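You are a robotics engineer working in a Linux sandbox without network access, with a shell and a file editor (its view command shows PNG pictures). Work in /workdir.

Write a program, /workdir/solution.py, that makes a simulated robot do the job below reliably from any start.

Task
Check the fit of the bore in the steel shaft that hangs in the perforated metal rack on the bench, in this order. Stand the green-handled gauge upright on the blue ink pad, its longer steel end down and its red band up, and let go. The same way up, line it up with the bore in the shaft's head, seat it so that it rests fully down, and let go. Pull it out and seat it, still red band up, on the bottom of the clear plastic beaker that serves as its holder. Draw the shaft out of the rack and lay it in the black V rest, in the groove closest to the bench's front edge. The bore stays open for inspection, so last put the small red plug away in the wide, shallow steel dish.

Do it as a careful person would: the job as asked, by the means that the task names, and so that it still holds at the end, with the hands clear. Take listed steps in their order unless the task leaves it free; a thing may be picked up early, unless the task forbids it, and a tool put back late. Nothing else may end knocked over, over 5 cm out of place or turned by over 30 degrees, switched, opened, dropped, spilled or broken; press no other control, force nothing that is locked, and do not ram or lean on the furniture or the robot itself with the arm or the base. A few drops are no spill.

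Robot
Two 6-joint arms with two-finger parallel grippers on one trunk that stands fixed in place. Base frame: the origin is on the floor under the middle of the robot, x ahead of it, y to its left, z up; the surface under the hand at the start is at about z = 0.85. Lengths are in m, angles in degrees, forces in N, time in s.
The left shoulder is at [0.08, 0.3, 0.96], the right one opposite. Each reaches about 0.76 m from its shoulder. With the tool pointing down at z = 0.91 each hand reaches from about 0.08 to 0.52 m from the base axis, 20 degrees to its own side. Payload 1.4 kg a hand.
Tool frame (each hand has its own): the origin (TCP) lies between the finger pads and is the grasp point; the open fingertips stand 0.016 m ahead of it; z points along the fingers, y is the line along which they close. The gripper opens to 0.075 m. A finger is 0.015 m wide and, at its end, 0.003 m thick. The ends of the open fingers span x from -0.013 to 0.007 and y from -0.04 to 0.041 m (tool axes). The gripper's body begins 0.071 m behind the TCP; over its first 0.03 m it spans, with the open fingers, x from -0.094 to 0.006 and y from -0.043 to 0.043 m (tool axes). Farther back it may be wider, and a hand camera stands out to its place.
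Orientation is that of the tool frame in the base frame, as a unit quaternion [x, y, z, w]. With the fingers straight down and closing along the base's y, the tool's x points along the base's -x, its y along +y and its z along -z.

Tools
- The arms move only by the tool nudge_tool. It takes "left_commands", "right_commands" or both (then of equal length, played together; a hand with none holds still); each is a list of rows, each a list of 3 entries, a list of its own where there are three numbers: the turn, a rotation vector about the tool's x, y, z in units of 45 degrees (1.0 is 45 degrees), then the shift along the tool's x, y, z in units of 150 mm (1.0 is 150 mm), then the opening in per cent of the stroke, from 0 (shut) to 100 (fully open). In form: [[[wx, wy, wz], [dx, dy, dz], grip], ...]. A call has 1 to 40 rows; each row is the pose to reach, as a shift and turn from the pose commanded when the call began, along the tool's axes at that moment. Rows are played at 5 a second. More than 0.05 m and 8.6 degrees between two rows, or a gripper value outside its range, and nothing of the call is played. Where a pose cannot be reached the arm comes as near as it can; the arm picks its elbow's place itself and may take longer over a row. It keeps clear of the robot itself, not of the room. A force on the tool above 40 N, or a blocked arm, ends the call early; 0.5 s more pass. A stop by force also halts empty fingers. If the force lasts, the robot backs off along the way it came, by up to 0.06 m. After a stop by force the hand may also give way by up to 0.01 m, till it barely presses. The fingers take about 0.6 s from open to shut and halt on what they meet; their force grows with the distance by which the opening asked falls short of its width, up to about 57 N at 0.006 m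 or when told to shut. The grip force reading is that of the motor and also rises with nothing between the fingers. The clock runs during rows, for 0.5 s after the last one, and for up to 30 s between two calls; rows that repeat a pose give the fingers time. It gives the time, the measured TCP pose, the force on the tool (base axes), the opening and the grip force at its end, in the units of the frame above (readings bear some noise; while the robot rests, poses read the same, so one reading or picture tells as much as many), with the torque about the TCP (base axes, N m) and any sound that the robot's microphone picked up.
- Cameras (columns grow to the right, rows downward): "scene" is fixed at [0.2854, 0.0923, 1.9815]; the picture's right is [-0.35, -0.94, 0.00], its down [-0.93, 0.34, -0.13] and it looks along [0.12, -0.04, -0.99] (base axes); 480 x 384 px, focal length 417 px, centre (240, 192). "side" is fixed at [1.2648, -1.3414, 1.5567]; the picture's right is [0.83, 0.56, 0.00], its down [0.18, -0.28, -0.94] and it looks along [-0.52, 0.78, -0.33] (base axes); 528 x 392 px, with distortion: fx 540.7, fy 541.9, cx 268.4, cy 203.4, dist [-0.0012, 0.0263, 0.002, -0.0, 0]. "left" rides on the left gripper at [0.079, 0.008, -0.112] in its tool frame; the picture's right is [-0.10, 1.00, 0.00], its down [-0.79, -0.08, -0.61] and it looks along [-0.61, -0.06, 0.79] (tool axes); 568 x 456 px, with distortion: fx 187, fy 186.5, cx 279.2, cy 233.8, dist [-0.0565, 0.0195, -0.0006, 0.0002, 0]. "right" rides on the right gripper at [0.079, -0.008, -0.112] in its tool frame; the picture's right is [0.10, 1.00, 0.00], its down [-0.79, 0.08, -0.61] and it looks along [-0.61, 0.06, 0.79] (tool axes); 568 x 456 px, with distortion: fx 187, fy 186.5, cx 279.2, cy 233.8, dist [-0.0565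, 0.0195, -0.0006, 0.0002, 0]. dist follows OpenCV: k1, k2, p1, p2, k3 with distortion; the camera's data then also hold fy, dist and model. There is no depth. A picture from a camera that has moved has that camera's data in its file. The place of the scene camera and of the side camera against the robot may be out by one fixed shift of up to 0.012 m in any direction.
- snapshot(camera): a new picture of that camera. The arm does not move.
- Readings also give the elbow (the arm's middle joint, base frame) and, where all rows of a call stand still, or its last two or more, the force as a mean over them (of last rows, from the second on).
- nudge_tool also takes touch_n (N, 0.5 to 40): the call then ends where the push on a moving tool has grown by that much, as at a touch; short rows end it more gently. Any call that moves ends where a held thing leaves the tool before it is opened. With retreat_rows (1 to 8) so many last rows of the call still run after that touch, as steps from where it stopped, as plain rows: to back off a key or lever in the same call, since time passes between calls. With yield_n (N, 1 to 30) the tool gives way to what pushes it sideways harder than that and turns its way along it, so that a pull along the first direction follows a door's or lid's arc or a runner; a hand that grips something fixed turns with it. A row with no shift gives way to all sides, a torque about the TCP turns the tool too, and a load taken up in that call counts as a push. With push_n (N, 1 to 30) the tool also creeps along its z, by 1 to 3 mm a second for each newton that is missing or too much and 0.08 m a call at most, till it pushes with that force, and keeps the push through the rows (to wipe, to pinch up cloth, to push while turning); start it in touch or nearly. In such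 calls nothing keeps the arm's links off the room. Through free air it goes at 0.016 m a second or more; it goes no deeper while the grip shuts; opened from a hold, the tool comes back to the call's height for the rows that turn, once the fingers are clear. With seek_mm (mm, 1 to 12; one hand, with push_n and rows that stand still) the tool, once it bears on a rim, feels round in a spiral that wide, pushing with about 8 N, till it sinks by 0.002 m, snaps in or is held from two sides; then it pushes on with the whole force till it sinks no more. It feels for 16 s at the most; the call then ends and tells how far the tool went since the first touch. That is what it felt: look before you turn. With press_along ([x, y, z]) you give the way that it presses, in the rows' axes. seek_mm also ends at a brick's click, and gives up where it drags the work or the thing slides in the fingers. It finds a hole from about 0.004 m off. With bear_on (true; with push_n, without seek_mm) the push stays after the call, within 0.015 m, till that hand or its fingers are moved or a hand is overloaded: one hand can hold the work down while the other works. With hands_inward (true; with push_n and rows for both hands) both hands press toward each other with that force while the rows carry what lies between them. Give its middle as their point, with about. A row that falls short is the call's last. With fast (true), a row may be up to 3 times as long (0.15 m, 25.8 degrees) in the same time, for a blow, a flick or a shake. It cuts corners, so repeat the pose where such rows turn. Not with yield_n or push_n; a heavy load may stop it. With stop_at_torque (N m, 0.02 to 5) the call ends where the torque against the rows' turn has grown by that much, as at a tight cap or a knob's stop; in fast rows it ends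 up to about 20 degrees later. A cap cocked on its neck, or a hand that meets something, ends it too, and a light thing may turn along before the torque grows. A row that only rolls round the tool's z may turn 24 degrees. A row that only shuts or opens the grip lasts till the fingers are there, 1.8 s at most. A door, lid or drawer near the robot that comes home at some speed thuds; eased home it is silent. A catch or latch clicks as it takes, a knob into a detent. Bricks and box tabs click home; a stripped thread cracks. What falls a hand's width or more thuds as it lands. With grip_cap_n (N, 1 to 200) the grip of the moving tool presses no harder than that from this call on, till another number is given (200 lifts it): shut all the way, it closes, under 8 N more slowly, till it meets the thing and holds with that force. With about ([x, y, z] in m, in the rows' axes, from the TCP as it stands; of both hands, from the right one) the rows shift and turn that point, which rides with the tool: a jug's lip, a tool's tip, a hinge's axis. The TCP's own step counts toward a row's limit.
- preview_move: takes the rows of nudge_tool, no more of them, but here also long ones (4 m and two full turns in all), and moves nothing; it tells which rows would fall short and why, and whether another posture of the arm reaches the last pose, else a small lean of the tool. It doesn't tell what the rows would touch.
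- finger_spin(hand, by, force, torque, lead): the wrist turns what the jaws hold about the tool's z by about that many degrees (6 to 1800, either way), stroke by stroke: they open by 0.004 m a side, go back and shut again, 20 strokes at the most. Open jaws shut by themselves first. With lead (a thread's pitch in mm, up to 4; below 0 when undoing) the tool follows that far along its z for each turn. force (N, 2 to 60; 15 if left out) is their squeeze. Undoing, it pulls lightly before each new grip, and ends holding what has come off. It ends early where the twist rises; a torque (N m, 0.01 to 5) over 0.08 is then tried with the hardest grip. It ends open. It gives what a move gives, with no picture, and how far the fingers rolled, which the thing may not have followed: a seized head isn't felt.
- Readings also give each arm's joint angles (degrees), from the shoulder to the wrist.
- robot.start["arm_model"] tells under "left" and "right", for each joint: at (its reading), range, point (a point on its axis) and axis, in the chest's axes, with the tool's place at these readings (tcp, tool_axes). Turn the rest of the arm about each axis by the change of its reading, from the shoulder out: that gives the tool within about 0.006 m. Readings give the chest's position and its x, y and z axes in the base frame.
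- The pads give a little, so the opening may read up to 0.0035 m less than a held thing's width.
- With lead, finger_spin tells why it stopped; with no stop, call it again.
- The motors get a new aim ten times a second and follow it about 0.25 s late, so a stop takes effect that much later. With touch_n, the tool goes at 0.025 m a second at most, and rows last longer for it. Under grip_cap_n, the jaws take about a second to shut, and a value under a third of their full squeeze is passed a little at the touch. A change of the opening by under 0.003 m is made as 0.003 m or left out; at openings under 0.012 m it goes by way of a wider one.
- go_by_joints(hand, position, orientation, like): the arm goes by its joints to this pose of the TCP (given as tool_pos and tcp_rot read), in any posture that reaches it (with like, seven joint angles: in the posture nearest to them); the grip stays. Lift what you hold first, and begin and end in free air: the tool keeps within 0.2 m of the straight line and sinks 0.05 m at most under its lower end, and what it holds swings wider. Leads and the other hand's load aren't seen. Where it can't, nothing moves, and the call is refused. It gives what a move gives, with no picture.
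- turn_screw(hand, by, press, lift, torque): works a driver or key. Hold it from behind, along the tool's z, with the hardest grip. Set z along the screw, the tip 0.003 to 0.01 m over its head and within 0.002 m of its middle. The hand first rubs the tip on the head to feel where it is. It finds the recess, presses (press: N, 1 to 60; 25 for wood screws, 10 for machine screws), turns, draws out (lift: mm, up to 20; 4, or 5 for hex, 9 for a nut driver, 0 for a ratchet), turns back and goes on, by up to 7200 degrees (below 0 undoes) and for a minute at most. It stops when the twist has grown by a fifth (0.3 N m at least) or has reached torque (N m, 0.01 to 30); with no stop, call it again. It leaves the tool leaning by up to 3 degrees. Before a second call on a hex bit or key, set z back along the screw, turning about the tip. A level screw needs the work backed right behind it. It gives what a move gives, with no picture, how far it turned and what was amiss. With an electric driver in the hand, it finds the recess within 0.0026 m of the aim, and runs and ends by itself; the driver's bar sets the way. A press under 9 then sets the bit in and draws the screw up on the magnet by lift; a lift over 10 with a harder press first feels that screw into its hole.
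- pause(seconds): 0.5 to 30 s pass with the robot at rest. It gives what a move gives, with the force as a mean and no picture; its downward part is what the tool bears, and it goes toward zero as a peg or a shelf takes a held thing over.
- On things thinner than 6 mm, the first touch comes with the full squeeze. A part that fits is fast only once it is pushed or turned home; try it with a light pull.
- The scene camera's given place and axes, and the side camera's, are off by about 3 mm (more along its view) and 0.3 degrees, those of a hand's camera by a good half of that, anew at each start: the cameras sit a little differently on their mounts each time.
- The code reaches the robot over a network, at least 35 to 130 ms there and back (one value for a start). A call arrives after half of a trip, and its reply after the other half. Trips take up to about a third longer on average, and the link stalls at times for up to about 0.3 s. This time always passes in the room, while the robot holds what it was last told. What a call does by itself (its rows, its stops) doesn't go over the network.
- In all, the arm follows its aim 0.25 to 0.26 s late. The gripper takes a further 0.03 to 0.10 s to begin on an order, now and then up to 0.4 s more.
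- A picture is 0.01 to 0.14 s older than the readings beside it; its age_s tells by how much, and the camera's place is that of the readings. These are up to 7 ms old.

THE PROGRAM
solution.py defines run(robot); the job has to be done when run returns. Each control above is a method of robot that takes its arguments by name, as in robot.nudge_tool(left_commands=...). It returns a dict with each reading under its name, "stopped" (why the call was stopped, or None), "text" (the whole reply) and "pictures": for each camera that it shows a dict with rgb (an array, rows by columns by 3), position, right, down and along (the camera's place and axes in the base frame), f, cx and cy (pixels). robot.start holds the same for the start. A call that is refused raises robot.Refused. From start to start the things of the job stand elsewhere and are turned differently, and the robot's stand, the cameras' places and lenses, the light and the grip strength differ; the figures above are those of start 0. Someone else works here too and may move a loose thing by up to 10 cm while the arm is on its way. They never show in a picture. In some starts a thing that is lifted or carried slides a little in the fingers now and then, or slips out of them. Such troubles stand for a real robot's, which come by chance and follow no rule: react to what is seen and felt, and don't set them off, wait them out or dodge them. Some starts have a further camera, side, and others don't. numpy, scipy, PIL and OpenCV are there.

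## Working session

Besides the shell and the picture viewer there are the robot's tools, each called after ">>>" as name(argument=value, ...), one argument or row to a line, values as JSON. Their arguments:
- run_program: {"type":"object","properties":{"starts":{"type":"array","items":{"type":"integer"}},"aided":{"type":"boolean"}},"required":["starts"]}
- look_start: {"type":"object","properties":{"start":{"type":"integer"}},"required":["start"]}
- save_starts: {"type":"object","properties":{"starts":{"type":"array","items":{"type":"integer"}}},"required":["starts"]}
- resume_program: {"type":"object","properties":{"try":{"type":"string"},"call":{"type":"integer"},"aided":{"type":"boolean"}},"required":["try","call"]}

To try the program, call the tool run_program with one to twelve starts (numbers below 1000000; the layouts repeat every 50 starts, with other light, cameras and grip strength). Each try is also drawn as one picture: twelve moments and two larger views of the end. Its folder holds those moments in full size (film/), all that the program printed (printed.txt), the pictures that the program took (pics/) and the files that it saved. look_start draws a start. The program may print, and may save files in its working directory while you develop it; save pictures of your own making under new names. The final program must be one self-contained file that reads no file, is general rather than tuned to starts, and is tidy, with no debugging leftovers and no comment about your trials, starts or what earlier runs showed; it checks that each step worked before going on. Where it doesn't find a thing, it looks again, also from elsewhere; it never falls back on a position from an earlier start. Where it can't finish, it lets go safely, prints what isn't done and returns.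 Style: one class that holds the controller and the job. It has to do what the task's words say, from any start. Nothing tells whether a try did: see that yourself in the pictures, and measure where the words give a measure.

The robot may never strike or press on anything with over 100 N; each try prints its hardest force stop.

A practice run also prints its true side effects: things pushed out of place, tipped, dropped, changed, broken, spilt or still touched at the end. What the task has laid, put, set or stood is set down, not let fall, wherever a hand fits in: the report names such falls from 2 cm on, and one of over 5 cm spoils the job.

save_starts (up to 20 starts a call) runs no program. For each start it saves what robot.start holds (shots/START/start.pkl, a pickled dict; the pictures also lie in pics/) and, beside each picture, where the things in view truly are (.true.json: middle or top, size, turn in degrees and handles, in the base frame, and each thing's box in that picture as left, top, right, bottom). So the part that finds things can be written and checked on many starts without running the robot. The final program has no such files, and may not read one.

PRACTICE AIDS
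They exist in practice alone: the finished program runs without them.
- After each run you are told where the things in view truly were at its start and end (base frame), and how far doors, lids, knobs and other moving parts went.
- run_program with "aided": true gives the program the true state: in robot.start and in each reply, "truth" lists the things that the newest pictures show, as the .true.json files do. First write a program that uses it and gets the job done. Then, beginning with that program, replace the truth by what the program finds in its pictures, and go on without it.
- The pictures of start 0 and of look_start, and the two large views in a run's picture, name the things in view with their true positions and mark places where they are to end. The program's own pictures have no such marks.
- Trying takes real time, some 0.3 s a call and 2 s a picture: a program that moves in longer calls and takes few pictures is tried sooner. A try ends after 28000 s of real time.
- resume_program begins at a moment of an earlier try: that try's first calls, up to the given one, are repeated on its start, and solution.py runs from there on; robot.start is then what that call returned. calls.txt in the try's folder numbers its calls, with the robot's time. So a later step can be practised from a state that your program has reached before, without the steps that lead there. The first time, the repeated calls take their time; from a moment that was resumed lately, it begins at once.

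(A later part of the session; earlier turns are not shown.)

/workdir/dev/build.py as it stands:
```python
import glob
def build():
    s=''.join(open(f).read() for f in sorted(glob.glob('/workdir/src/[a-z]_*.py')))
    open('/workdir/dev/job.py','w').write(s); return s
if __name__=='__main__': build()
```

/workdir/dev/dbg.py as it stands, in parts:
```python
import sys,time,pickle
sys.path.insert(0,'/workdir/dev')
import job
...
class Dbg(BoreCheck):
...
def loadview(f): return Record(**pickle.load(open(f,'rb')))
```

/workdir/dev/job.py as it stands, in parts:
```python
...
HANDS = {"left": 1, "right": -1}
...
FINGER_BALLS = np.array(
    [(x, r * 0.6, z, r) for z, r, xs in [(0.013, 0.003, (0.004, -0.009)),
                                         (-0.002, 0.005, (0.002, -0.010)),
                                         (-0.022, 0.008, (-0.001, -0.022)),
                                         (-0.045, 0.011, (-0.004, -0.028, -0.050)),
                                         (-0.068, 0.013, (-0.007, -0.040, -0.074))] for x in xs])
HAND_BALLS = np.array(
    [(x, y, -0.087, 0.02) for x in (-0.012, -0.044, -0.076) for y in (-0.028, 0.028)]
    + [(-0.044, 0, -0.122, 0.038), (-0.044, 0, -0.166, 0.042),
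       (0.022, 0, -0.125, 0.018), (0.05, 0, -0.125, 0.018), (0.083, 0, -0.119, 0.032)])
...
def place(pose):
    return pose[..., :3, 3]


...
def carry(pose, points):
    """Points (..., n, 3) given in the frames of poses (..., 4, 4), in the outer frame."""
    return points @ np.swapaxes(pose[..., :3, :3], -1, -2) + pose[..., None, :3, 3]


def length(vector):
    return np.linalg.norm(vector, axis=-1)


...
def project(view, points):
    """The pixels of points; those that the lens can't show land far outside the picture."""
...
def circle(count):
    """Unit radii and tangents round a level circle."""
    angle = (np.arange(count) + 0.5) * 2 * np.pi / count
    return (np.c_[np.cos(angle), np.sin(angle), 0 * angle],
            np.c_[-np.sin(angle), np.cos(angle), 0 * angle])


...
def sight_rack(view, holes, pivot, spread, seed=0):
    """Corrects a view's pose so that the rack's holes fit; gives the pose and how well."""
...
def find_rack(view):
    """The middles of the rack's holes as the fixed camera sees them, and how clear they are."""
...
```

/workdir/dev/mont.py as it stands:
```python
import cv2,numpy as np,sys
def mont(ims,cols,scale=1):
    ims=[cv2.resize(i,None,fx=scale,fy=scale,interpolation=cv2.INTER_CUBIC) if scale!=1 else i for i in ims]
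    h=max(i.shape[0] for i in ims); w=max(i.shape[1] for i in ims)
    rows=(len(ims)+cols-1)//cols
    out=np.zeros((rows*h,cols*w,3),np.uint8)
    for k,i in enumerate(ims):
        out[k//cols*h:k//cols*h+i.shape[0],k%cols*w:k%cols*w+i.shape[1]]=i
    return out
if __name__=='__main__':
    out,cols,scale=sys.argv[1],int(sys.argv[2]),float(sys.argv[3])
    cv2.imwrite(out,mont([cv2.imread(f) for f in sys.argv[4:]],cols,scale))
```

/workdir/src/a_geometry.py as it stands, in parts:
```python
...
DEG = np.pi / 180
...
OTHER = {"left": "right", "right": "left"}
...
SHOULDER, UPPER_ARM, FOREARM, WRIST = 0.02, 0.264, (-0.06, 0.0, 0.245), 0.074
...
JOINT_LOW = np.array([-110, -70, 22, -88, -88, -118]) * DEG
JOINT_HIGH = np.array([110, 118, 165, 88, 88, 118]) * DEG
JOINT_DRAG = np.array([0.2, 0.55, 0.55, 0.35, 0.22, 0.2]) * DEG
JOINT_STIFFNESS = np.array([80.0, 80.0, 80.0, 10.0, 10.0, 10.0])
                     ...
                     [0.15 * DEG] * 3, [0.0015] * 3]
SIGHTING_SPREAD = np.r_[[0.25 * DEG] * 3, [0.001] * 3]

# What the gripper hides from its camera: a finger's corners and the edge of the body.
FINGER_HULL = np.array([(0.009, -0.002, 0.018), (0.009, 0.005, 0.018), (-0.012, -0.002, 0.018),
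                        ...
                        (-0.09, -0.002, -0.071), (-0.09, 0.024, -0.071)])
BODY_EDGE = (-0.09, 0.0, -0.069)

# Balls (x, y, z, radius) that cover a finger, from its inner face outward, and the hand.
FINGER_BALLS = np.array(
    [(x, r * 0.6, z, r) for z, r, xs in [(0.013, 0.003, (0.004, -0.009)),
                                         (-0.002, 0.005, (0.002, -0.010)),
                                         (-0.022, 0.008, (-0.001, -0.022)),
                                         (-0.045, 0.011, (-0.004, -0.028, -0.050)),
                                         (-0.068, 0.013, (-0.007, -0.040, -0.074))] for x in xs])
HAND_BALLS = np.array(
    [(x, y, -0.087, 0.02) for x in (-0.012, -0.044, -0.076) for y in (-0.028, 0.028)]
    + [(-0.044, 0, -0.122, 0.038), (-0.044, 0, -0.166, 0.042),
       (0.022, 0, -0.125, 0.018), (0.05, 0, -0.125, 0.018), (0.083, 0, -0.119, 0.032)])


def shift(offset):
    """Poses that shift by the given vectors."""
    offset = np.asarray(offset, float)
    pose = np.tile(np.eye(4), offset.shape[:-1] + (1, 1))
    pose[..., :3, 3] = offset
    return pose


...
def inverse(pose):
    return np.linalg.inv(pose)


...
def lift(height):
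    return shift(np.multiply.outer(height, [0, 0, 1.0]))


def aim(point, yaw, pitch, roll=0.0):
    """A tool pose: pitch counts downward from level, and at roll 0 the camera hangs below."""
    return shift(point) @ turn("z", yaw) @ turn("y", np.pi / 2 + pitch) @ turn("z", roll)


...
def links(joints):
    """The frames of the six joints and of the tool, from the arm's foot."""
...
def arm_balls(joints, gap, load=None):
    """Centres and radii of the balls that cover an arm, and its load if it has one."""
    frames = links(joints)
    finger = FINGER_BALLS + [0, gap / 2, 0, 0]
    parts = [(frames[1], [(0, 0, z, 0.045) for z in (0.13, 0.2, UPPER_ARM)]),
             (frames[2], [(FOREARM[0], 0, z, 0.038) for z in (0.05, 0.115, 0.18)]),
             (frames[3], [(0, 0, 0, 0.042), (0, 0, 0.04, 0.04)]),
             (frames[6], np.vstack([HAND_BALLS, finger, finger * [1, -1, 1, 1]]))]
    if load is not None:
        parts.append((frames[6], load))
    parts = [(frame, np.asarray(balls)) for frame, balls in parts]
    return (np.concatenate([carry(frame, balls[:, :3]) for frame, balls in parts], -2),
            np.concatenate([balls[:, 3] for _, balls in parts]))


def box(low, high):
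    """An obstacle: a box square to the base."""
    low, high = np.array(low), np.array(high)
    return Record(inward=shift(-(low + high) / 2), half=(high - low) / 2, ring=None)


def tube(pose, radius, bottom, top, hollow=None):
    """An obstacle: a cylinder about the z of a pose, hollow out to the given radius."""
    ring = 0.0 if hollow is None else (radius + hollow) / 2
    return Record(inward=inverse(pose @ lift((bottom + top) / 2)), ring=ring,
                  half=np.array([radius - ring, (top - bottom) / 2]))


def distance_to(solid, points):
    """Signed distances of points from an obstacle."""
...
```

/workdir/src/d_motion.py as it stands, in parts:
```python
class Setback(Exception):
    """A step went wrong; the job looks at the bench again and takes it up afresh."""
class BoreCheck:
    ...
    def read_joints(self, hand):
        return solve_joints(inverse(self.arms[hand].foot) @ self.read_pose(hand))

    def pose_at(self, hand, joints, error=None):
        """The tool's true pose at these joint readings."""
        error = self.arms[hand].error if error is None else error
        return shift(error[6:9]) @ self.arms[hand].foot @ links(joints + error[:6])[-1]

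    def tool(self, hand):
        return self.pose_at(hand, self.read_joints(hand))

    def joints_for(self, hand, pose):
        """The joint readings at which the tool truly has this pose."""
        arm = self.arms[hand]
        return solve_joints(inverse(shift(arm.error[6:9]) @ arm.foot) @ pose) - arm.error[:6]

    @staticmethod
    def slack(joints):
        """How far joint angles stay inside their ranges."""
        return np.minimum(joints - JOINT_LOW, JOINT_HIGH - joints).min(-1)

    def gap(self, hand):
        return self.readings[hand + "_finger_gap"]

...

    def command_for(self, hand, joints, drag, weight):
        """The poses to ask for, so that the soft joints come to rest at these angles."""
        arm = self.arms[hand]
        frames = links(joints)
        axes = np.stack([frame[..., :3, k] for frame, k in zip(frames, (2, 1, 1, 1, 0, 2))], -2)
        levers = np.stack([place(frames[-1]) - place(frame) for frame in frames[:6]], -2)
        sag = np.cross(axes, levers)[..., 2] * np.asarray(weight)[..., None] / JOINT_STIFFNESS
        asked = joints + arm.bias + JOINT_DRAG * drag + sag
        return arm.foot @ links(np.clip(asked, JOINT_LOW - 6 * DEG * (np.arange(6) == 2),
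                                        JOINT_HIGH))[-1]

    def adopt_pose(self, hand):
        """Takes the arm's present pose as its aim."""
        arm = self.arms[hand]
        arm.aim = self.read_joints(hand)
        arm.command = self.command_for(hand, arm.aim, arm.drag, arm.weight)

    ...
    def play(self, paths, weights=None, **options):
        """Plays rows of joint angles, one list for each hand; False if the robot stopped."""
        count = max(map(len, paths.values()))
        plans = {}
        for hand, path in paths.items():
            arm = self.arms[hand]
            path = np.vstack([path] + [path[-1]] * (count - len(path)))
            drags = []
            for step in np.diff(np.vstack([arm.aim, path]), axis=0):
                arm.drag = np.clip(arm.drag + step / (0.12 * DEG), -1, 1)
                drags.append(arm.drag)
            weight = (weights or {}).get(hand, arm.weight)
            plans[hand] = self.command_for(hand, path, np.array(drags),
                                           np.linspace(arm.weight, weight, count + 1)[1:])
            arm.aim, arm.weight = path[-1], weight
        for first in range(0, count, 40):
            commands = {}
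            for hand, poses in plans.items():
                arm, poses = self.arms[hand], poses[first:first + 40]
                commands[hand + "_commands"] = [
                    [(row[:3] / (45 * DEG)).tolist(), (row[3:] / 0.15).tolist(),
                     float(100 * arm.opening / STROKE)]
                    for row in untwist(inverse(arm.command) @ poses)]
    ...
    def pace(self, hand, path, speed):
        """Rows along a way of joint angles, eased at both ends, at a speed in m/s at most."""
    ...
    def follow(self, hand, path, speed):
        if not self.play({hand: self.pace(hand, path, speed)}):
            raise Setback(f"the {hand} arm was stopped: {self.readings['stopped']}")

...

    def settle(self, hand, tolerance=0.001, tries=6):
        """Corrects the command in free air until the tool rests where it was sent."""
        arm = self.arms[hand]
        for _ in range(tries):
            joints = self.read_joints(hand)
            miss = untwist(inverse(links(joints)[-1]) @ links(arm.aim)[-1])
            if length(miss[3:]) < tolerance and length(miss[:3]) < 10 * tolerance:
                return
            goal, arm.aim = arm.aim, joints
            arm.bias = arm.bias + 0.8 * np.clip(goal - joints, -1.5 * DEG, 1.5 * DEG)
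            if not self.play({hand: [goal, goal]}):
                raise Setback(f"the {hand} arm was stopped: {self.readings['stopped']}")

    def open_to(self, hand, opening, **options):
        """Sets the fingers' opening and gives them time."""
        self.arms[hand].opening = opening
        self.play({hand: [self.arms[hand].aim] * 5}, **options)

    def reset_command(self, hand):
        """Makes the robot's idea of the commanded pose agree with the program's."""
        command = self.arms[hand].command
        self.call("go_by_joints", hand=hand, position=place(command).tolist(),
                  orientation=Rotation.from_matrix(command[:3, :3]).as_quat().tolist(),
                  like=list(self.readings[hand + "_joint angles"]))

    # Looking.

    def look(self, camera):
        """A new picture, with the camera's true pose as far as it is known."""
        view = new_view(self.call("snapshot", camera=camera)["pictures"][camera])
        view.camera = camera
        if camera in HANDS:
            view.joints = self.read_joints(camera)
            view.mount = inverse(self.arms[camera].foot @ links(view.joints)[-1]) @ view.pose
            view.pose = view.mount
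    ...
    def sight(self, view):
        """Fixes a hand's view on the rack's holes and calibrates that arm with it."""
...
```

```bash
cd /workdir; cat > dev/show.py <<'E'
import sys; sys.path.insert(0,'/workdir/dev')
from dbg import *
from mont import mont
def save(f,rgb): cv2.imwrite(f,np.ascontiguousarray(rgb[...,::-1]))
def canvas(v,s=1.5,mask=False):
    im=v.rgb.copy()
    if mask: im[v.free==0]=im[v.free==0]*0.6+np.array([90,0,0])
    return cv2.resize(im,None,fx=s,fy=s,interpolation=cv2.INTER_CUBIC)
def dots(im,uv,s,col=(0,255,0),r=0.7):
    for p in np.reshape(uv,(-1,2)):
        if abs(p).max()<3000: cv2.circle(im,tuple(np.int32(((p+0.5)*s-0.5)*8)),int(r*8),col,-1,cv2.LINE_AA,3)
def finish(im,v,s,txt='',crop=(0,330,60,500)):
    if v.camera in HANDS: im=np.ascontiguousarray(im[int(crop[0]*s):int(crop[1]*s),int(crop[2]*s):int(crop[3]*s)][::-1,::-1])
    cv2.putText(im,'%s %s %s'%(getattr(v,'n',''),v.camera,txt),(5,20),0,0.6,(255,255,0),2); return im
if __name__=='__main__':
    run,cols,s=sys.argv[1],int(sys.argv[2]),float(sys.argv[3]); import glob; ims=[]
    for n in sys.argv[4:]:
        v=loadview(glob.glob('/workdir/runs/%s*/v%03d_*.pkl'%(run,int(n)))[0]); ims.append(finish(canvas(v,s),v,s))
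    save('/workdir/v/a.png',mont(ims,cols))
E
cat > /tmp/o.py <<'E'
import sys; sys.path.insert(0,'/workdir/dev')
from show import *
import glob
ims=[]
for n in (9,11,13,15,17):
    v=loadview(glob.glob('runs/010*/v%03d_*'%n)[0]); s=3.5; im=canvas(v,s); T=v.tools['left']; gap=v.read['left_finger_gap']
    f=FINGER_BALLS+[0,gap/2,0,0]
    for b in np.vstack([HAND_BALLS,f,f*[1,-1,1,1]]):
        P=carry(T,b[None,:3]); uv=project(v,P)[0]; r=b[3]*187/length(P[0]-place(v.pose))
        cv2.circle(im,tuple(np.int32(uv*s)),int(r*s),(0,255,0),1)
    ims.append(finish(im,v,s,crop=(90,260,220,400)))
v=loadview(glob.glob('runs/010*/v019_*')[0]); ims.append(finish(canvas(v,1.4,True),v,1.4,crop=(0,456,60,500)))
save('v/a.png',mont(ims,3))
E
python /tmp/o.py; cat runs/008_start0/log.txt | cut -c1-120 | sed -n 5,40p
```

```text
 t 8.5 left [0.6374, 0.106, 1.1292] q [18.2, 25.3, 0.0, 72.9, 4.1, 88.5, -0.1] F [-9.7, 4.6, -5.0] T [0.0, 0.01, 0.03] g
   dq [-0.5 -1.   1.4 -0.1 -0.2  0.2] []
pause
[-0.47 -0.97  1.13 -0.06 -0.3   0.07]
[-0.46 -0.94  1.06 -0.02 -0.29  0.07]
0.25 [-0.06 -0.66 -0.8   0.1  -0.06  0.16] [-10.3, 3.9, -4.4]
0.5 [ 0.31 -0.36 -0.64 -0.01  0.23  0.15] [-5.1, 1.7, -2.5]
0.75 [ 0.48 -0.02  0.19  0.52  0.28  0.43] [0.1, 0.0, 1.1]
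1 [0.87 0.08 0.1  0.52 0.88 0.82] [-7.0, 3.3, -3.4]
1.25 [1.09 0.3  0.28 0.47 1.09 0.87] [-4.3, 2.2, -1.6]
1.5 [1.27 0.81 1.17 1.3  1.24 1.15] [-3.2, 1.9, -2.0]
1.75 [1.51 0.85 1.27 1.4  1.38 1.11] [-2.5, 1.5, -1.3]
2 [1.64 1.04 1.49 1.85 1.38 1.45] [-3.8, 2.5, -1.8]
1.75 [1.6  1.04 1.54 1.9  1.34 1.45] [-3.2, 1.1, -1.8]
1.5 [1.51 1.   1.15 1.13 1.35 1.44] [2.8, -0.9, 1.5]
1.25 [1.31 1.01 1.16 1.15 1.24 1.33] [-4.2, 1.3, -2.6]
1 [1.32 0.99 0.95 1.02 1.28 1.01] [3.5, -1.3, 2.0]
0.75 [1.1  0.93 0.79 0.82 1.17 1.04] [0.7, -1.2, 1.0]
0.5 [0.82 0.89 0.29 0.41 1.   0.75] [4.8, -2.0, 0.9]
0.25 [0.47 0.8  0.13 0.14 0.44 0.37] [6.7, -3.4, 0.9]
0 [ 0.21  0.68 -0.14 -0.21  0.3   0.04] [10.4, -4.0, 4.3]
-0.25 [-0.06  0.7  -0.13 -0.13  0.03 -0.01] [1.1, -1.3, -0.6]
-0.5 [-0.34  0.35 -0.49 -0.36 -0.21 -0.26] [6.3, -3.6, 2.9]
-1 [-0.97  0.06 -0.91 -0.84 -1.14 -0.65] [6.7, -2.9, 1.0]
-1.5 [-1.23 -0.79 -1.86 -1.57 -1.24 -1.35] [0.3, -0.7, -0.6]
-1 [-0.94 -0.68 -1.6  -1.25 -0.87 -1.34] [-0.5, 0.1, -1.4]
0 [-0.27 -0.72 -1.54 -1.24 -0.37 -0.32] [-2.4, 1.8, -0.3]
0.5 [ 0.31 -0.05  0.15 -0.13  0.23  0.23] [-5.4, 2.0, -2.0]
1.5 [1.09 0.83 0.43 0.13 0.81 1.09] [-0.2, 0.7, -0.2]
0 [0.22 0.82 0.71 0.58 0.14 0.04] [3.3, -1.9, -0.4]
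dither
[ 0.04  0.02 -0.4  -0.32 -0.03  0.07] [-0.1 -0.6 -2.3]
[ 0.04 -0.04  0.19  0.15  0.11  0.22] [-0.2 -0.2  1.4]
 t 39.3 left [0.4236, 0.2487, 1.0195] q [7.4, -5.8, 0.0, 107.5, 38.0, 88.0, -2.1] F [4.7, -2.0, 2.5] T [-0.01, -0.02, 0.
   dq [ 0.   0.6 -0.3 -0.5 -0.3 -0.1] []
pause
```

View /workdir/v/a.png

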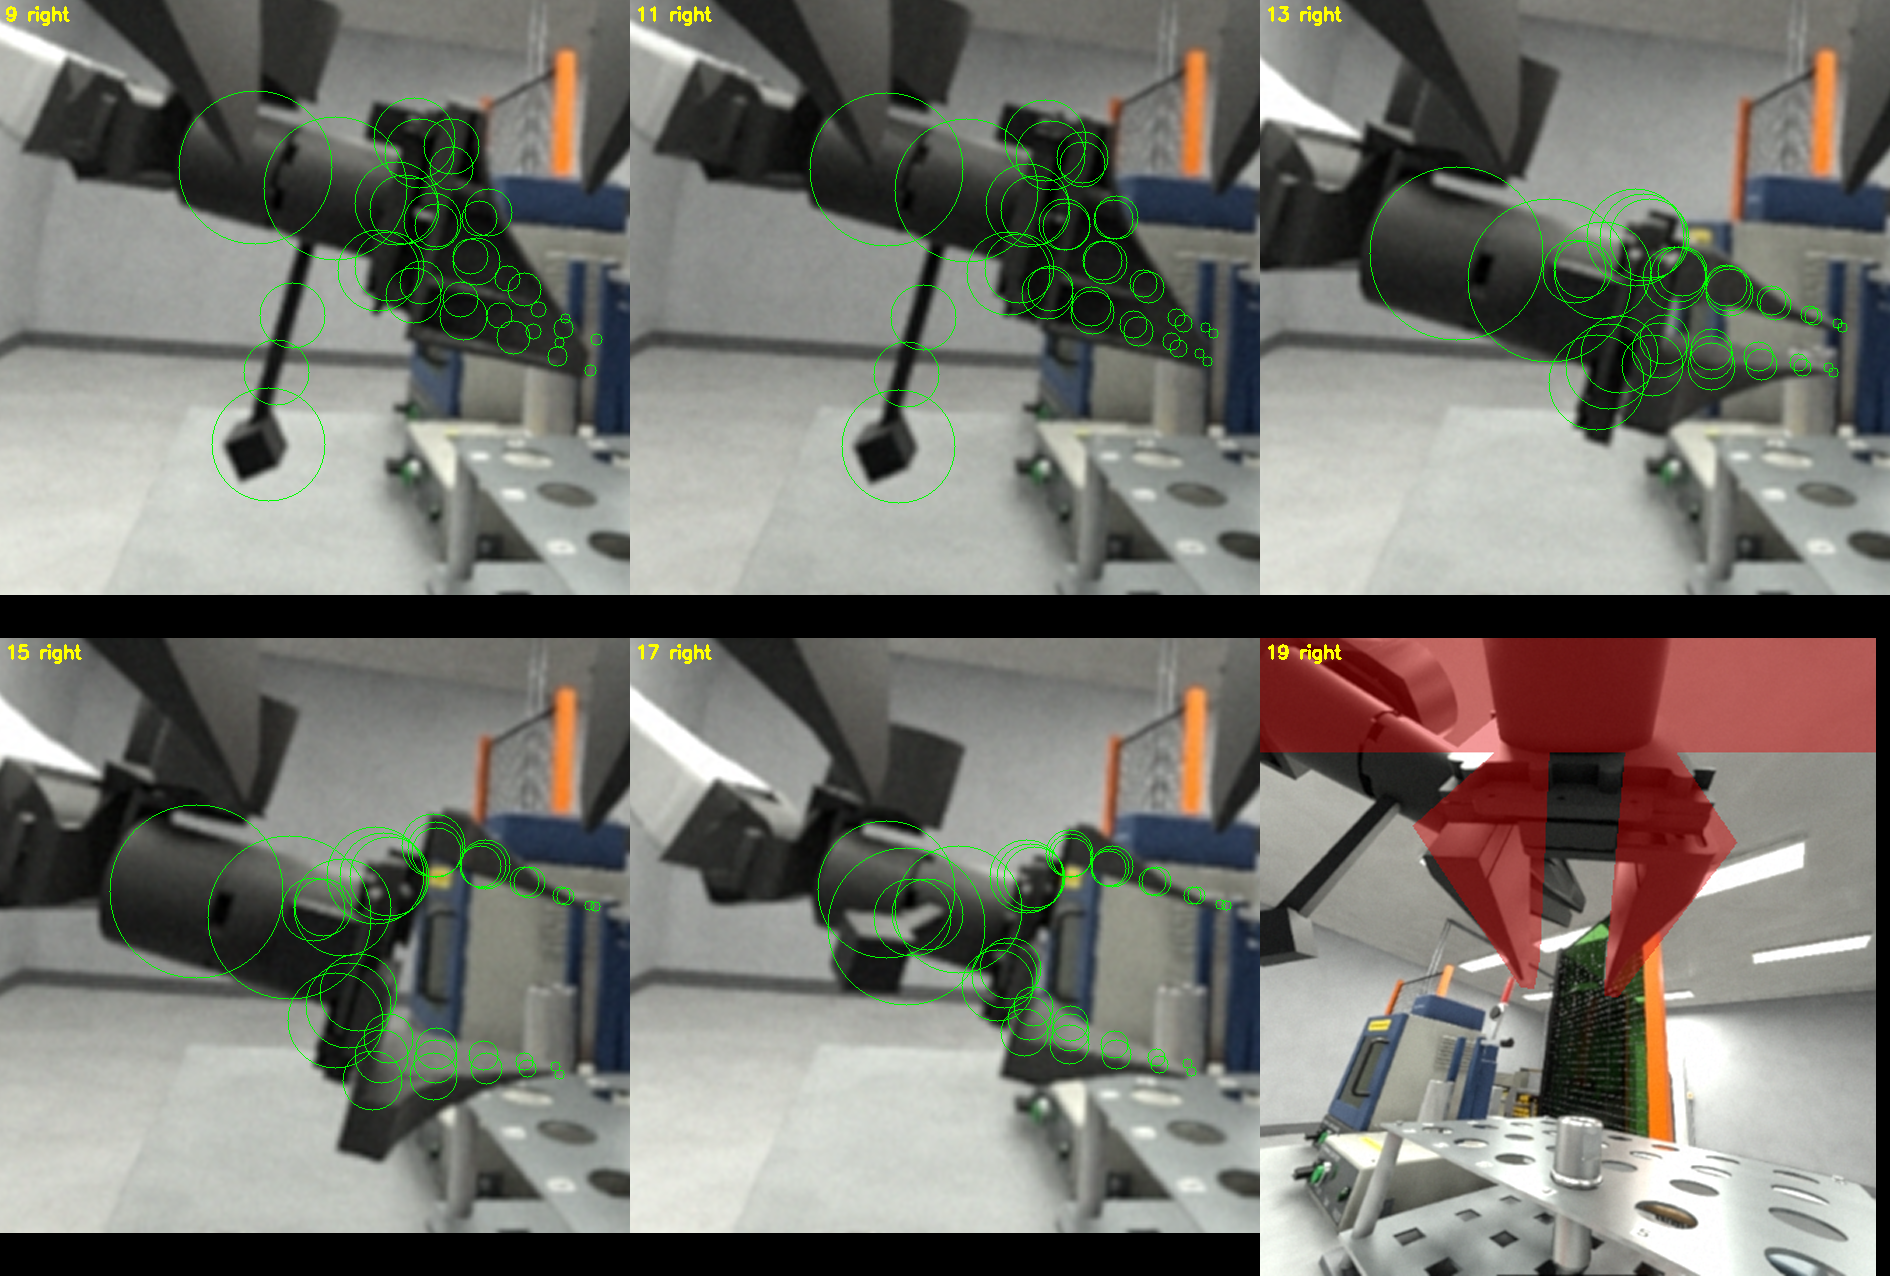

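```bash
cd /workdir; cat >> dev/show.py <<'E'
def plane(v,o,u,w,ur,wr,res=0.0004,grid=0.02):
    U,V=np.meshgrid(np.arange(ur[0],ur[1],res),np.arange(wr[1],wr[0],-res))
    uv=project(v,np.array(o)+U[...,None]*np.array(u)+V[...,None]*np.array(w)); im=cv2.remap(v.rgb,uv,None,cv2.INTER_CUBIC)
    for g in np.arange(np.ceil(ur[0]/grid)*grid,ur[1],grid):
        x=int(round((g-ur[0])/res)); im[::6,min(x,im.shape[1]-1)]=(255,255,0); cv2.putText(im,'%d'%round(g*1e3),(x+2,12),0,0.4,(255,0,255),1)
    for g in np.arange(np.ceil(wr[0]/grid)*grid,wr[1],grid):
        y=int(round((wr[1]-g)/res)); im[min(y,im.shape[0]-1),::6]=(255,255,0); cv2.putText(im,'%d'%round(g*1e3),(2,y-2),0,0.4,(255,0,255),1)
    return im
E
cat > /tmp/o.py <<'E'
import sys; sys.path.insert(0,'/workdir/dev')
from show import *
import glob
L=lambda n:loadview(glob.glob('runs/010*/v%03d_*'%n)[0])
v=L(7); A=v.holes[2]*[1,1,0]
ims=[plane(L(7),A+[0,0,0.854],[0,-1,0],[1,0,0],(0.1,0.46),(-0.12,0.14),0.0005),
plane(L(7),A+[0,0,0.991],[0,-1,0],[1,0,0],(-0.1,0.26),(-0.12,0.14),0.0005),
plane(L(1),A+[0,0,0.854],[0,-1,0],[1,0,0],(-0.40,-0.04),(-0.12,0.14),0.0005),
plane(L(3),A+[0,0,0.991],[0,-1,0],[1,0,0],(-0.40,-0.04),(-0.12,0.14),0.0005),
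plane(L(5),A+[-0.055,0,0],[0,-1,0],[0,0,1],(-0.1,0.26),(0.83,1.05),0.0005),
plane(L(1),A+[-0.055,0,0],[0,-1,0],[0,0,1],(-0.36,0.0),(0.83,1.05),0.0005)]
save('v/a.png',mont(ims,2))
E
python /tmp/o.py
```

```text
(no output)
```

View /workdir/v/a.png

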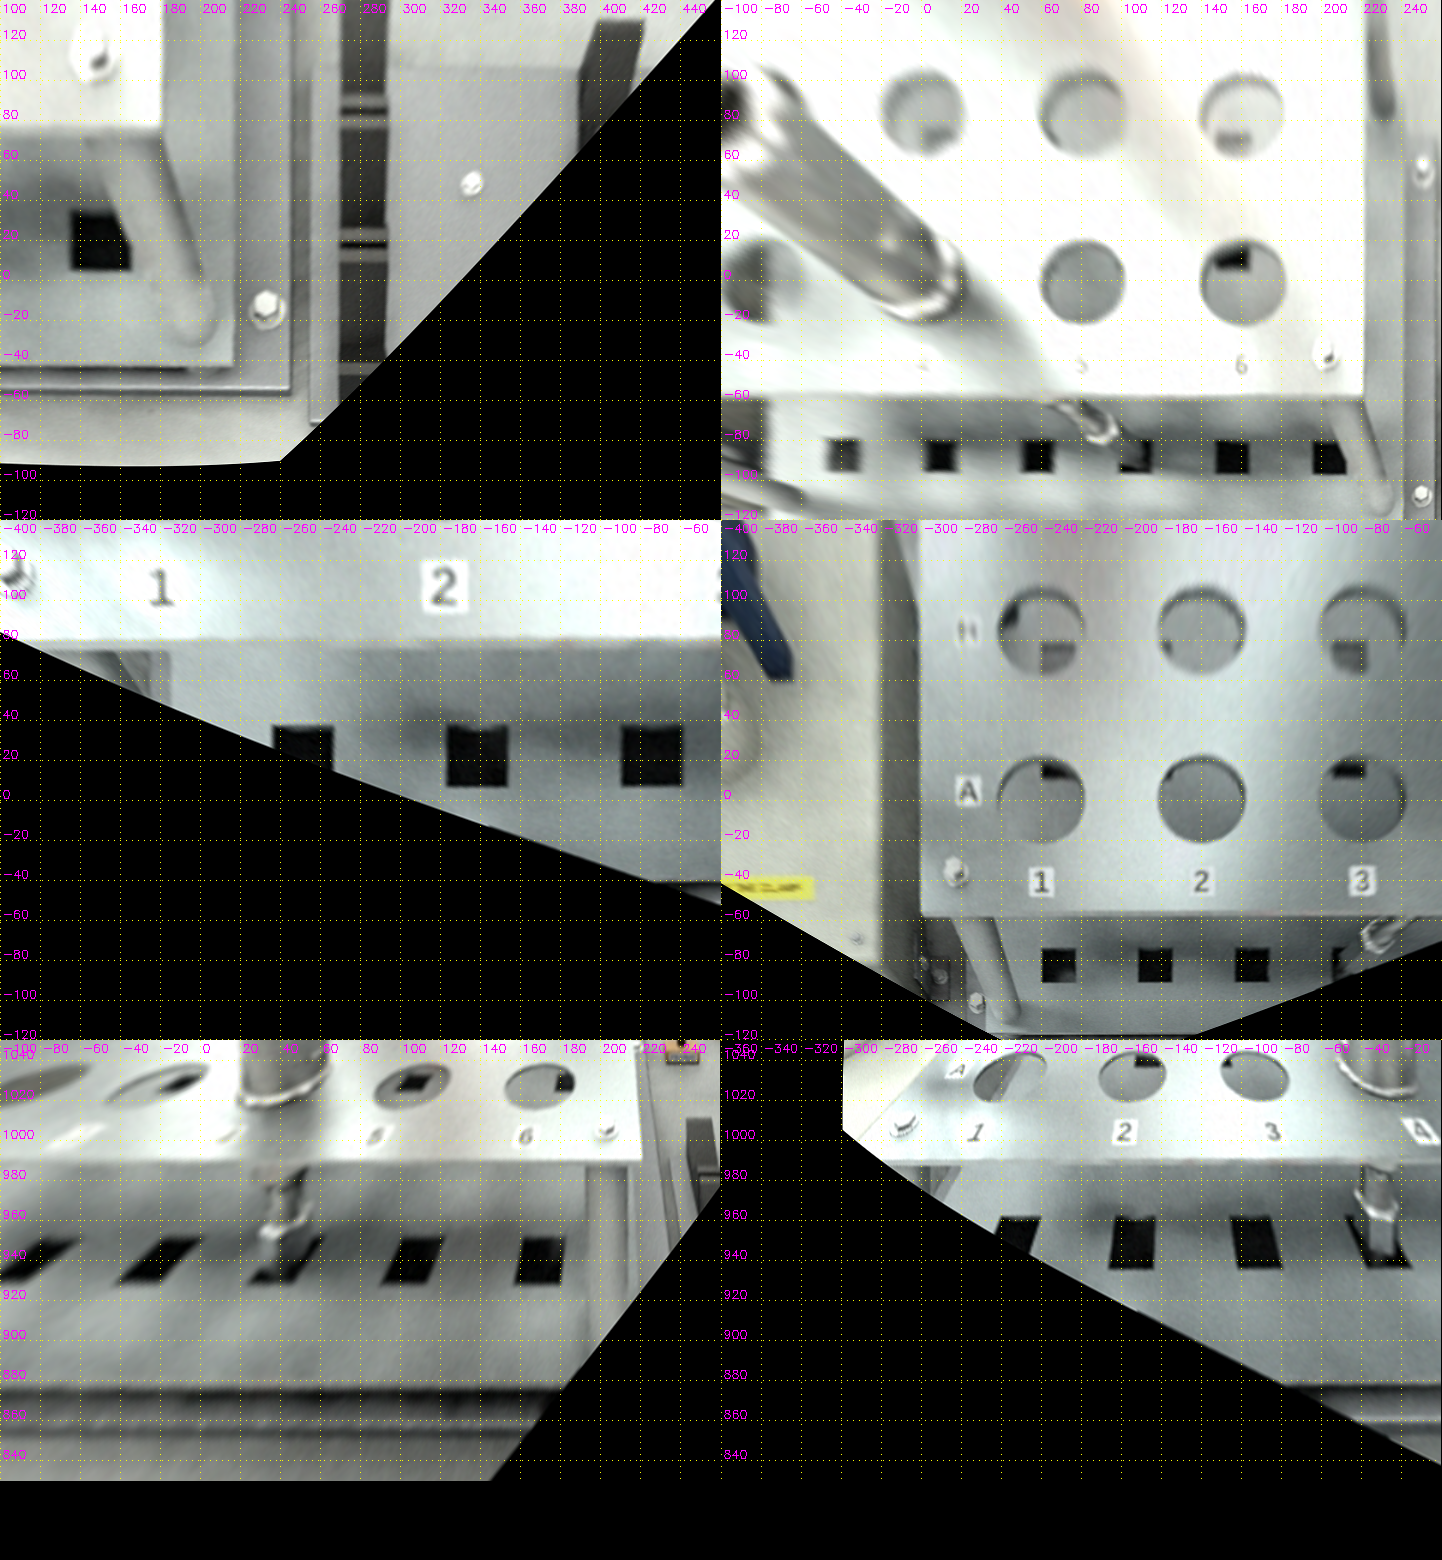

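```bash
cd /workdir && python - <<'E'
s=open('src/a_geometry.py').read()
s=s.replace("JOINT_DRAG = np.array([0.2, 0.55, 0.55, 0.35, 0.22, 0.2]) * DEG","JOINT_DRAG = np.array([0.2, 0.55, 0.35, 0.35, 0.2, 0.2]) * DEG")
s=s.replace("BODY_EDGE = (-0.09, 0.0, -0.069)","BODY_EDGE = (0.006, 0.0, -0.064)")
i=s.index("FINGER_BALLS ="); j=s.index("def shift(")
s=s[:i]+'''FINGER_BALLS = np.array(
    [(x, r * 0.7, z, r) for z, r, xs in [(0.0135, 0.0025, (0.004, -0.007)),
                                         (0.000, 0.004, (0.003, -0.011)),
                                         (-0.016, 0.006, (0.001, -0.021)),
                                         (-0.036, 0.009, (-0.002, -0.020, -0.038)),
                                         (-0.062, 0.016, (-0.008, -0.036, -0.064))] for x in xs])
HAND_BALLS = np.array(
    [(x, y, -0.084, 0.018) for x in (-0.012, -0.044, -0.077) for y in (-0.03, 0.03)]
    + [(-0.044, 0, -0.118, 0.036), (-0.044, 0, -0.166, 0.04), (0.086, 0, -0.123, 0.022)]
    + [(x, 0, -0.127, 0.011) for x in (0.01, 0.032, 0.054)])


'''+s[j:]
s=s.replace("(frames[3], [(0, 0, 0, 0.042), (0, 0, 0.04, 0.04)]),","(frames[3], [(0, 0, 0, 0.042), (-0.06, 0, WRIST, 0.04), (-0.05, 0, 0.03, 0.03)]),")
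open('src/a_geometry.py','w').write(s)

s=open('src/d_motion.py').read()
s=s.replace('''            drags = []
            for step in np.diff(np.vstack([arm.aim, path]), axis=0):
                arm.drag = np.clip(arm.drag + step / (0.12 * DEG), -1, 1)
                drags.append(arm.drag)
            weight = (weights or {}).get(hand, arm.weight)
            plans[hand] = self.command_for(hand, path, np.array(drags),
                                           np.linspace(arm.weight, weight, count + 1)[1:])
''','''            leads = []
            for step in np.diff(np.vstack([arm.aim, path]), axis=0):
                arm.drag = np.clip(arm.drag + step / (0.25 * DEG), -1, 1)
                arm.bias = arm.bias * np.exp(-np.abs(step) / (15 * DEG))
                leads.append(arm.bias + JOINT_DRAG * arm.drag)
            weight = (weights or {}).get(hand, arm.weight)
            plans[hand] = self.command_for(hand, path, np.array(leads),
                                           np.linspace(arm.weight, weight, count + 1)[1:])
''')
s=s.replace("def command_for(self, hand, joints, drag, weight):","def command_for(self, hand, joints, lead, weight):")
s=s.replace("        arm = self.arms[hand]\n        frames = links(joints)\n        axes","        frames = links(joints)\n        axes")
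s=s.replace('''        asked = joints + arm.bias + JOINT_DRAG * drag + sag
        return arm.foot @ links(np.clip(asked, JOINT_LOW - 6 * DEG * (np.arange(6) == 2),
                                        JOINT_HIGH))[-1]
''','''        low = JOINT_LOW - 6 * DEG * (np.arange(6) == 2)
        return self.arms[hand].foot @ links(np.clip(joints + lead + sag, low, JOINT_HIGH))[-1]
''')
s=s.replace("self.command_for(hand, arm.aim, arm.drag, arm.weight)","self.command_for(hand, arm.aim, arm.bias + JOINT_DRAG * arm.drag, arm.weight)")
i=s.index("    def settle("); j=s.index("    def open_to(")
s=s[:i]+'''    def miss(self, hand):
        """How far the tool rests from where it was sent."""
        return place(self.tool(hand)) - place(self.pose_at(hand, self.arms[hand].aim))

    def settle(self, hand, across=0.0015, height=0.004, tries=6):
        """Corrects the command in free air until the tool rests where it was sent."""
        arm = self.arms[hand]
        for _ in range(tries):
            miss, joints = self.miss(hand), self.read_joints(hand)
            if length(miss[:2]) < across and abs(miss[2]) < height:
                return
            goal, arm.aim = arm.aim, joints
            arm.bias = arm.bias + 0.6 * np.clip(goal - joints, -2 * DEG, 2 * DEG)
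            if not self.play({hand: [goal, goal]}):
                raise Setback(f"the {hand} arm was stopped: {self.readings['stopped']}")

'''+s[j:]
s=s.replace('''    # Looking.
''','''    # Keeping clear.

    def obstacles(self, ignore=()):
        """The furniture, and the things that no hand holds."""
        solids = [box((-1, -2, 0), (2, 2, BENCH)), box((-1, -0.15, 0), (0.13, 0.15, 3)),
                  box((-1, -0.5, 0), (0.13, 0.5, 0.92))]
        if self.holes is None:
            return solids + [box((0.5, -2, 0), (2, 2, 1.05))]
        (front, right, _), (back, left, _) = self.holes.min(0), self.holes.max(0)
        solids += [box((front - 0.057, right - 0.06, 0), (back + 0.06, left + 0.06, RACK_TOP)),
                   box((front - 0.057, right - 0.085, 0), (back, right, BENCH + 0.012)),
                   box((front - 0.075, left + 0.07, 0), (2, 2, 0.96)),
                   box((front + 0.02, left + 0.09, 0), (2, 2, 1.5)),
                   box((front + 0.18, -2, 0), (2, right, 1.0))]
        held = [arm.load.name for arm in self.arms.values() if arm.load]
        for name, pose in self.things.items():
            if name not in held and name not in ignore:
                solids += solids_of(name, pose)
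        return solids

    def balls(self, hand, joints, gap, load=None):
        arm = self.arms[hand]
        if load:
            load = balls_of(load.name, inverse(load.grip))
        centres, radii = arm_balls(joints + arm.error[:6], gap, load)
        return centres + place(arm.foot) + arm.error[6:9], radii

    def clearance(self, hand, joints, gap, solids, load=None, other=True):
        """The room that an arm has at each set of joint angles; the fingertips need less."""
        centres, radii = self.balls(hand, joints, gap, load)
        room = np.min([distance_to(solid, centres) for solid in solids], 0)
        if other:
            arm = self.arms[OTHER[hand]]
            others, sizes = self.balls(OTHER[hand], self.read_joints(OTHER[hand]),
                                       self.gap(OTHER[hand]), arm.load if other == "laden" else None)
            room = np.minimum(room, apart(centres, others, sizes))
        return ((room - radii) / np.clip(radii / 0.009, 0.3, 1)).min(-1)

    def route(self, hand, goal):
        """Joint angles that lead round all obstacles to the goal."""
        arm, solids = self.arms[hand], self.obstacles()

        def room(joints):
            return self.clearance(hand, joints, self.gap(hand), solids, arm.load, "laden")

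        ends = np.array([arm.aim, goal])
        at_ends = room(ends) - 0.003

        def free(joints):
            allowed = at_ends + 0.06 * np.abs(joints[:, None] - ends).max(-1)
            return room(joints) > np.minimum(allowed.min(1), 0.025)

        for scatter in (0.2, 0.35, 0.5):
            share = np.clip(self.random.uniform(-0.3, 1.3, (120, 1)), 0, 1)
            nodes = ends[0] + share * (ends[1] - ends[0]) + scatter * self.random.random((120, 1)) \\
                * (self.random.standard_normal((120, 6)) * 0.7 + [0, -1, -0.7, 0.7, 0, 0])
            nodes = nodes[self.slack(nodes) > 0]
            nodes = np.vstack([ends, nodes[free(nodes)]])
            spans = length((nodes[:, None] - nodes) * [1, 1, 0.8, 0.5, 0.4, 0.25])
            queue, reached = [(0.0, 0.0, (0,))], set()
            while queue:
                _, cost, path = heapq.heappop(queue)
                if path[-1] in reached:
                    continue
                if len(path) > 1:
                    first, last = nodes[list(path[-2:])]
                    count = 2 + int(np.abs(last - first).max() / (1.5 * DEG))
                    if not free(np.linspace(first, last, count)).all():
                        continue
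                if path[-1] == 1:
                    return nodes[list(path[1:])]
                reached.add(path[-1])
                for node in set(range(len(nodes))) - reached:
                    further = cost + spans[path[-1], node] + 0.05
                    heapq.heappush(queue, (further + spans[node, 1], further, path + (node,)))
        raise Setback(f"the {hand} arm has no free way")

    def travel(self, hand, pose):
        """Takes the tool to a pose by a free way."""
        speed = 0.1 if self.arms[hand].load else 0.16
        self.follow(hand, self.route(hand, self.joints_for(hand, pose)), speed)

    def park(self, hand):
        side = HANDS[hand]
        pose = aim([0.28, 0.56 * side, 1.15], 50 * DEG * side, 45 * DEG)
        if length(place(self.tool(hand)) - place(pose)) > 0.04:
            self.travel(hand, pose)

    # Looking.
''')
open('src/d_motion.py','w').write(s)
E
cat >> src/a_geometry.py <<'E'


def apart(points, centres, radii):
    """The distances of points from the nearest of some balls."""
    squares = ((points ** 2).sum(-1)[..., None] + (centres ** 2).sum(-1)[..., None, :]
               - 2 * points @ np.swapaxes(centres, -1, -2))
    return (np.sqrt(np.maximum(squares, 0)) - radii).min(-1)
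E
cat > src/b_things.py <<'E'


# The bench and the rack.
BENCH, RACK_TOP = 0.85, 0.991
RACK_GRID, HOLE_PITCH, HOLE_RADIUS = (4, 6), (0.085, 0.08), 0.0215

# Round things, section by section: (bottom, top, radius at the bottom, radius at the top).
SHAPES = {
    "gauge": [(0.0, 0.030, 0.0125, 0.0125), (0.030, 0.040, 0.005, 0.005),
              (0.040, 0.116, 0.0098, 0.0098), (0.116, 0.124, 0.007, 0.007),
              (0.124, 0.137, 0.013, 0.013)],
    "shaft": [(0.0, 0.027, 0.005, 0.005), (0.027, 0.050, 0.012, 0.012),
              (0.050, 0.082, 0.009, 0.009), (0.082, 0.125, 0.016, 0.016),
              (0.125, 0.133, 0.0195, 0.0195), (0.133, 0.138, 0.0235, 0.0235),
              (0.138, 0.180, 0.0215, 0.0215)],
    "plug": [(0.0, 0.017, 0.013, 0.013), (0.017, 0.020, 0.017, 0.017),
             (0.020, 0.034, 0.006, 0.006)],
    "beaker": [(0.0, 0.085, 0.027, 0.033)],
    "dish": [(0.0, 0.042, 0.06, 0.074)],
}
PAD_SIZE, PAD_TOP = (0.096, 0.058), 0.014

# The V rest, from the middle of its front groove: each row's y, and its height over the bench.
REST_ROWS, GROOVE_PITCH, BLOCK_THICKNESS = ((0.054, 0.043), (-0.063, 0.030)), 0.06, 0.022


def solids_of(name, pose):
    """The obstacles that stand for a thing."""
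    if name == "pad":
        lid = box((-0.056, -0.036, 0), (0.056, 0.11, 0.016))
        lid.inward = lid.inward @ inverse(pose)
        return [lid]
    if name == "rest":
        low, high = place(pose) - [0.03, 0.011, 0], place(pose) + [0.15, 0.011, 0]
        return [box(low + [-0.004, -0.09, 0], high + [0, 0.07, 0.004])] + [
            box(low + [0, y, 0], high + [0, y, height]) for y, height in REST_ROWS]
    return [tube(pose, max(radii), bottom, top, min(radii) - 0.003 if len(SHAPES[name]) == 1
                 else None) for bottom, top, *radii in SHAPES[name]]


def balls_of(name, pose):
    """Balls (x, y, z, radius) that cover a thing."""
    balls = np.array([(0, 0, z, radius + 0.002) for bottom, top, radius, _ in SHAPES[name]
                      for z in np.linspace(bottom, top, 3 + int((top - bottom) / 0.02))[1:-1]])
    return np.c_[carry(pose, balls[:, :3]), balls[:, 3]]
E
cat > src/e_survey.py <<'E'

    def wake(self):
        """Raises both hands, finds the rack and calibrates the cameras on it."""
        self.play({hand: self.pace(hand, self.joints_for(
            hand, lift(np.linspace(0.01, 0.08, 8)) @ self.tool(hand)), 0.1) for hand in HANDS})
        for waypoint in ([0.36, 0.3, 1.1, 0], [0.28, 0.56, 1.15, 50 * DEG]):
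            self.play({hand: self.pace(hand, [self.joints_for(hand, aim(
                np.multiply(waypoint[:3], [1, side, 1]), waypoint[3] * side, 45 * DEG))], 0.16)
                for hand, side in HANDS.items()})
        for hand in HANDS:
            self.reset_command(hand)
        view = self.look("scene")
        self.holes, _ = find_rack(view)
        pose, quality = sight_rack(view, self.holes, place(view.pose), SCENE_SPREAD)
        self.scene_fix = pose @ inverse(view.pose)
        view.pose = pose
        views = [view]
        for hand in HANDS:
            views += self.calibrate(hand)
        return views

    def calibrate(self, hand):
        """Shows a hand's camera the rack from several sides."""
        side, foot = HANDS[hand], place(self.arms[hand].foot)
        bearing = np.arctan2(*(self.holes[:6].mean(0) + [0.08, 0, 0] - foot)[1::-1])
        views = []
        for reach, height, swing, yaw, pitch, roll in CALIBRATION_STOPS:
            swing = bearing + side * swing * DEG
            point = [foot[0] + reach * np.cos(swing), foot[1] + reach * np.sin(swing), height]
            self.travel(hand, aim(point, swing + side * yaw * DEG, pitch * DEG, side * roll * DEG))
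            self.play({hand: [self.arms[hand].aim]})
            views.append(self.look(hand))
            self.sight(views[-1])
        self.park(hand)
        return views
E
python - <<'E'
s=open('/workdir/src/a_geometry.py').read()
s=s.replace('''SIGHTING_SPREAD =''','''SCENE_SPREAD = np.r_[[0.3 * DEG] * 3, [0.006] * 3]
SIGHTING_SPREAD =''')
s=s.replace('''# What the gripper hides''','''# Where a hand stops to calibrate: reach, height, then swing, yaw, pitch and roll in degrees.
CALIBRATION_STOPS = [(0.52, 1.14, 12, -35, 30, -60), (0.58, 1.12, 0, 0, 20, 0),
                     (0.47, 1.13, -12, 25, 42, 60), (0.32, 1.08, 20, -45, 52, 0)]

# What the gripper hides''')
open('/workdir/src/a_geometry.py','w').write(s)
E
cat > solution.py <<'E'
import sys; sys.path.insert(0,'/workdir/dev')
from dbg import *
def run(robot):
    J=Dbg(robot); J.wake()
E
python dev/build.py
```

```text
(no output)
```

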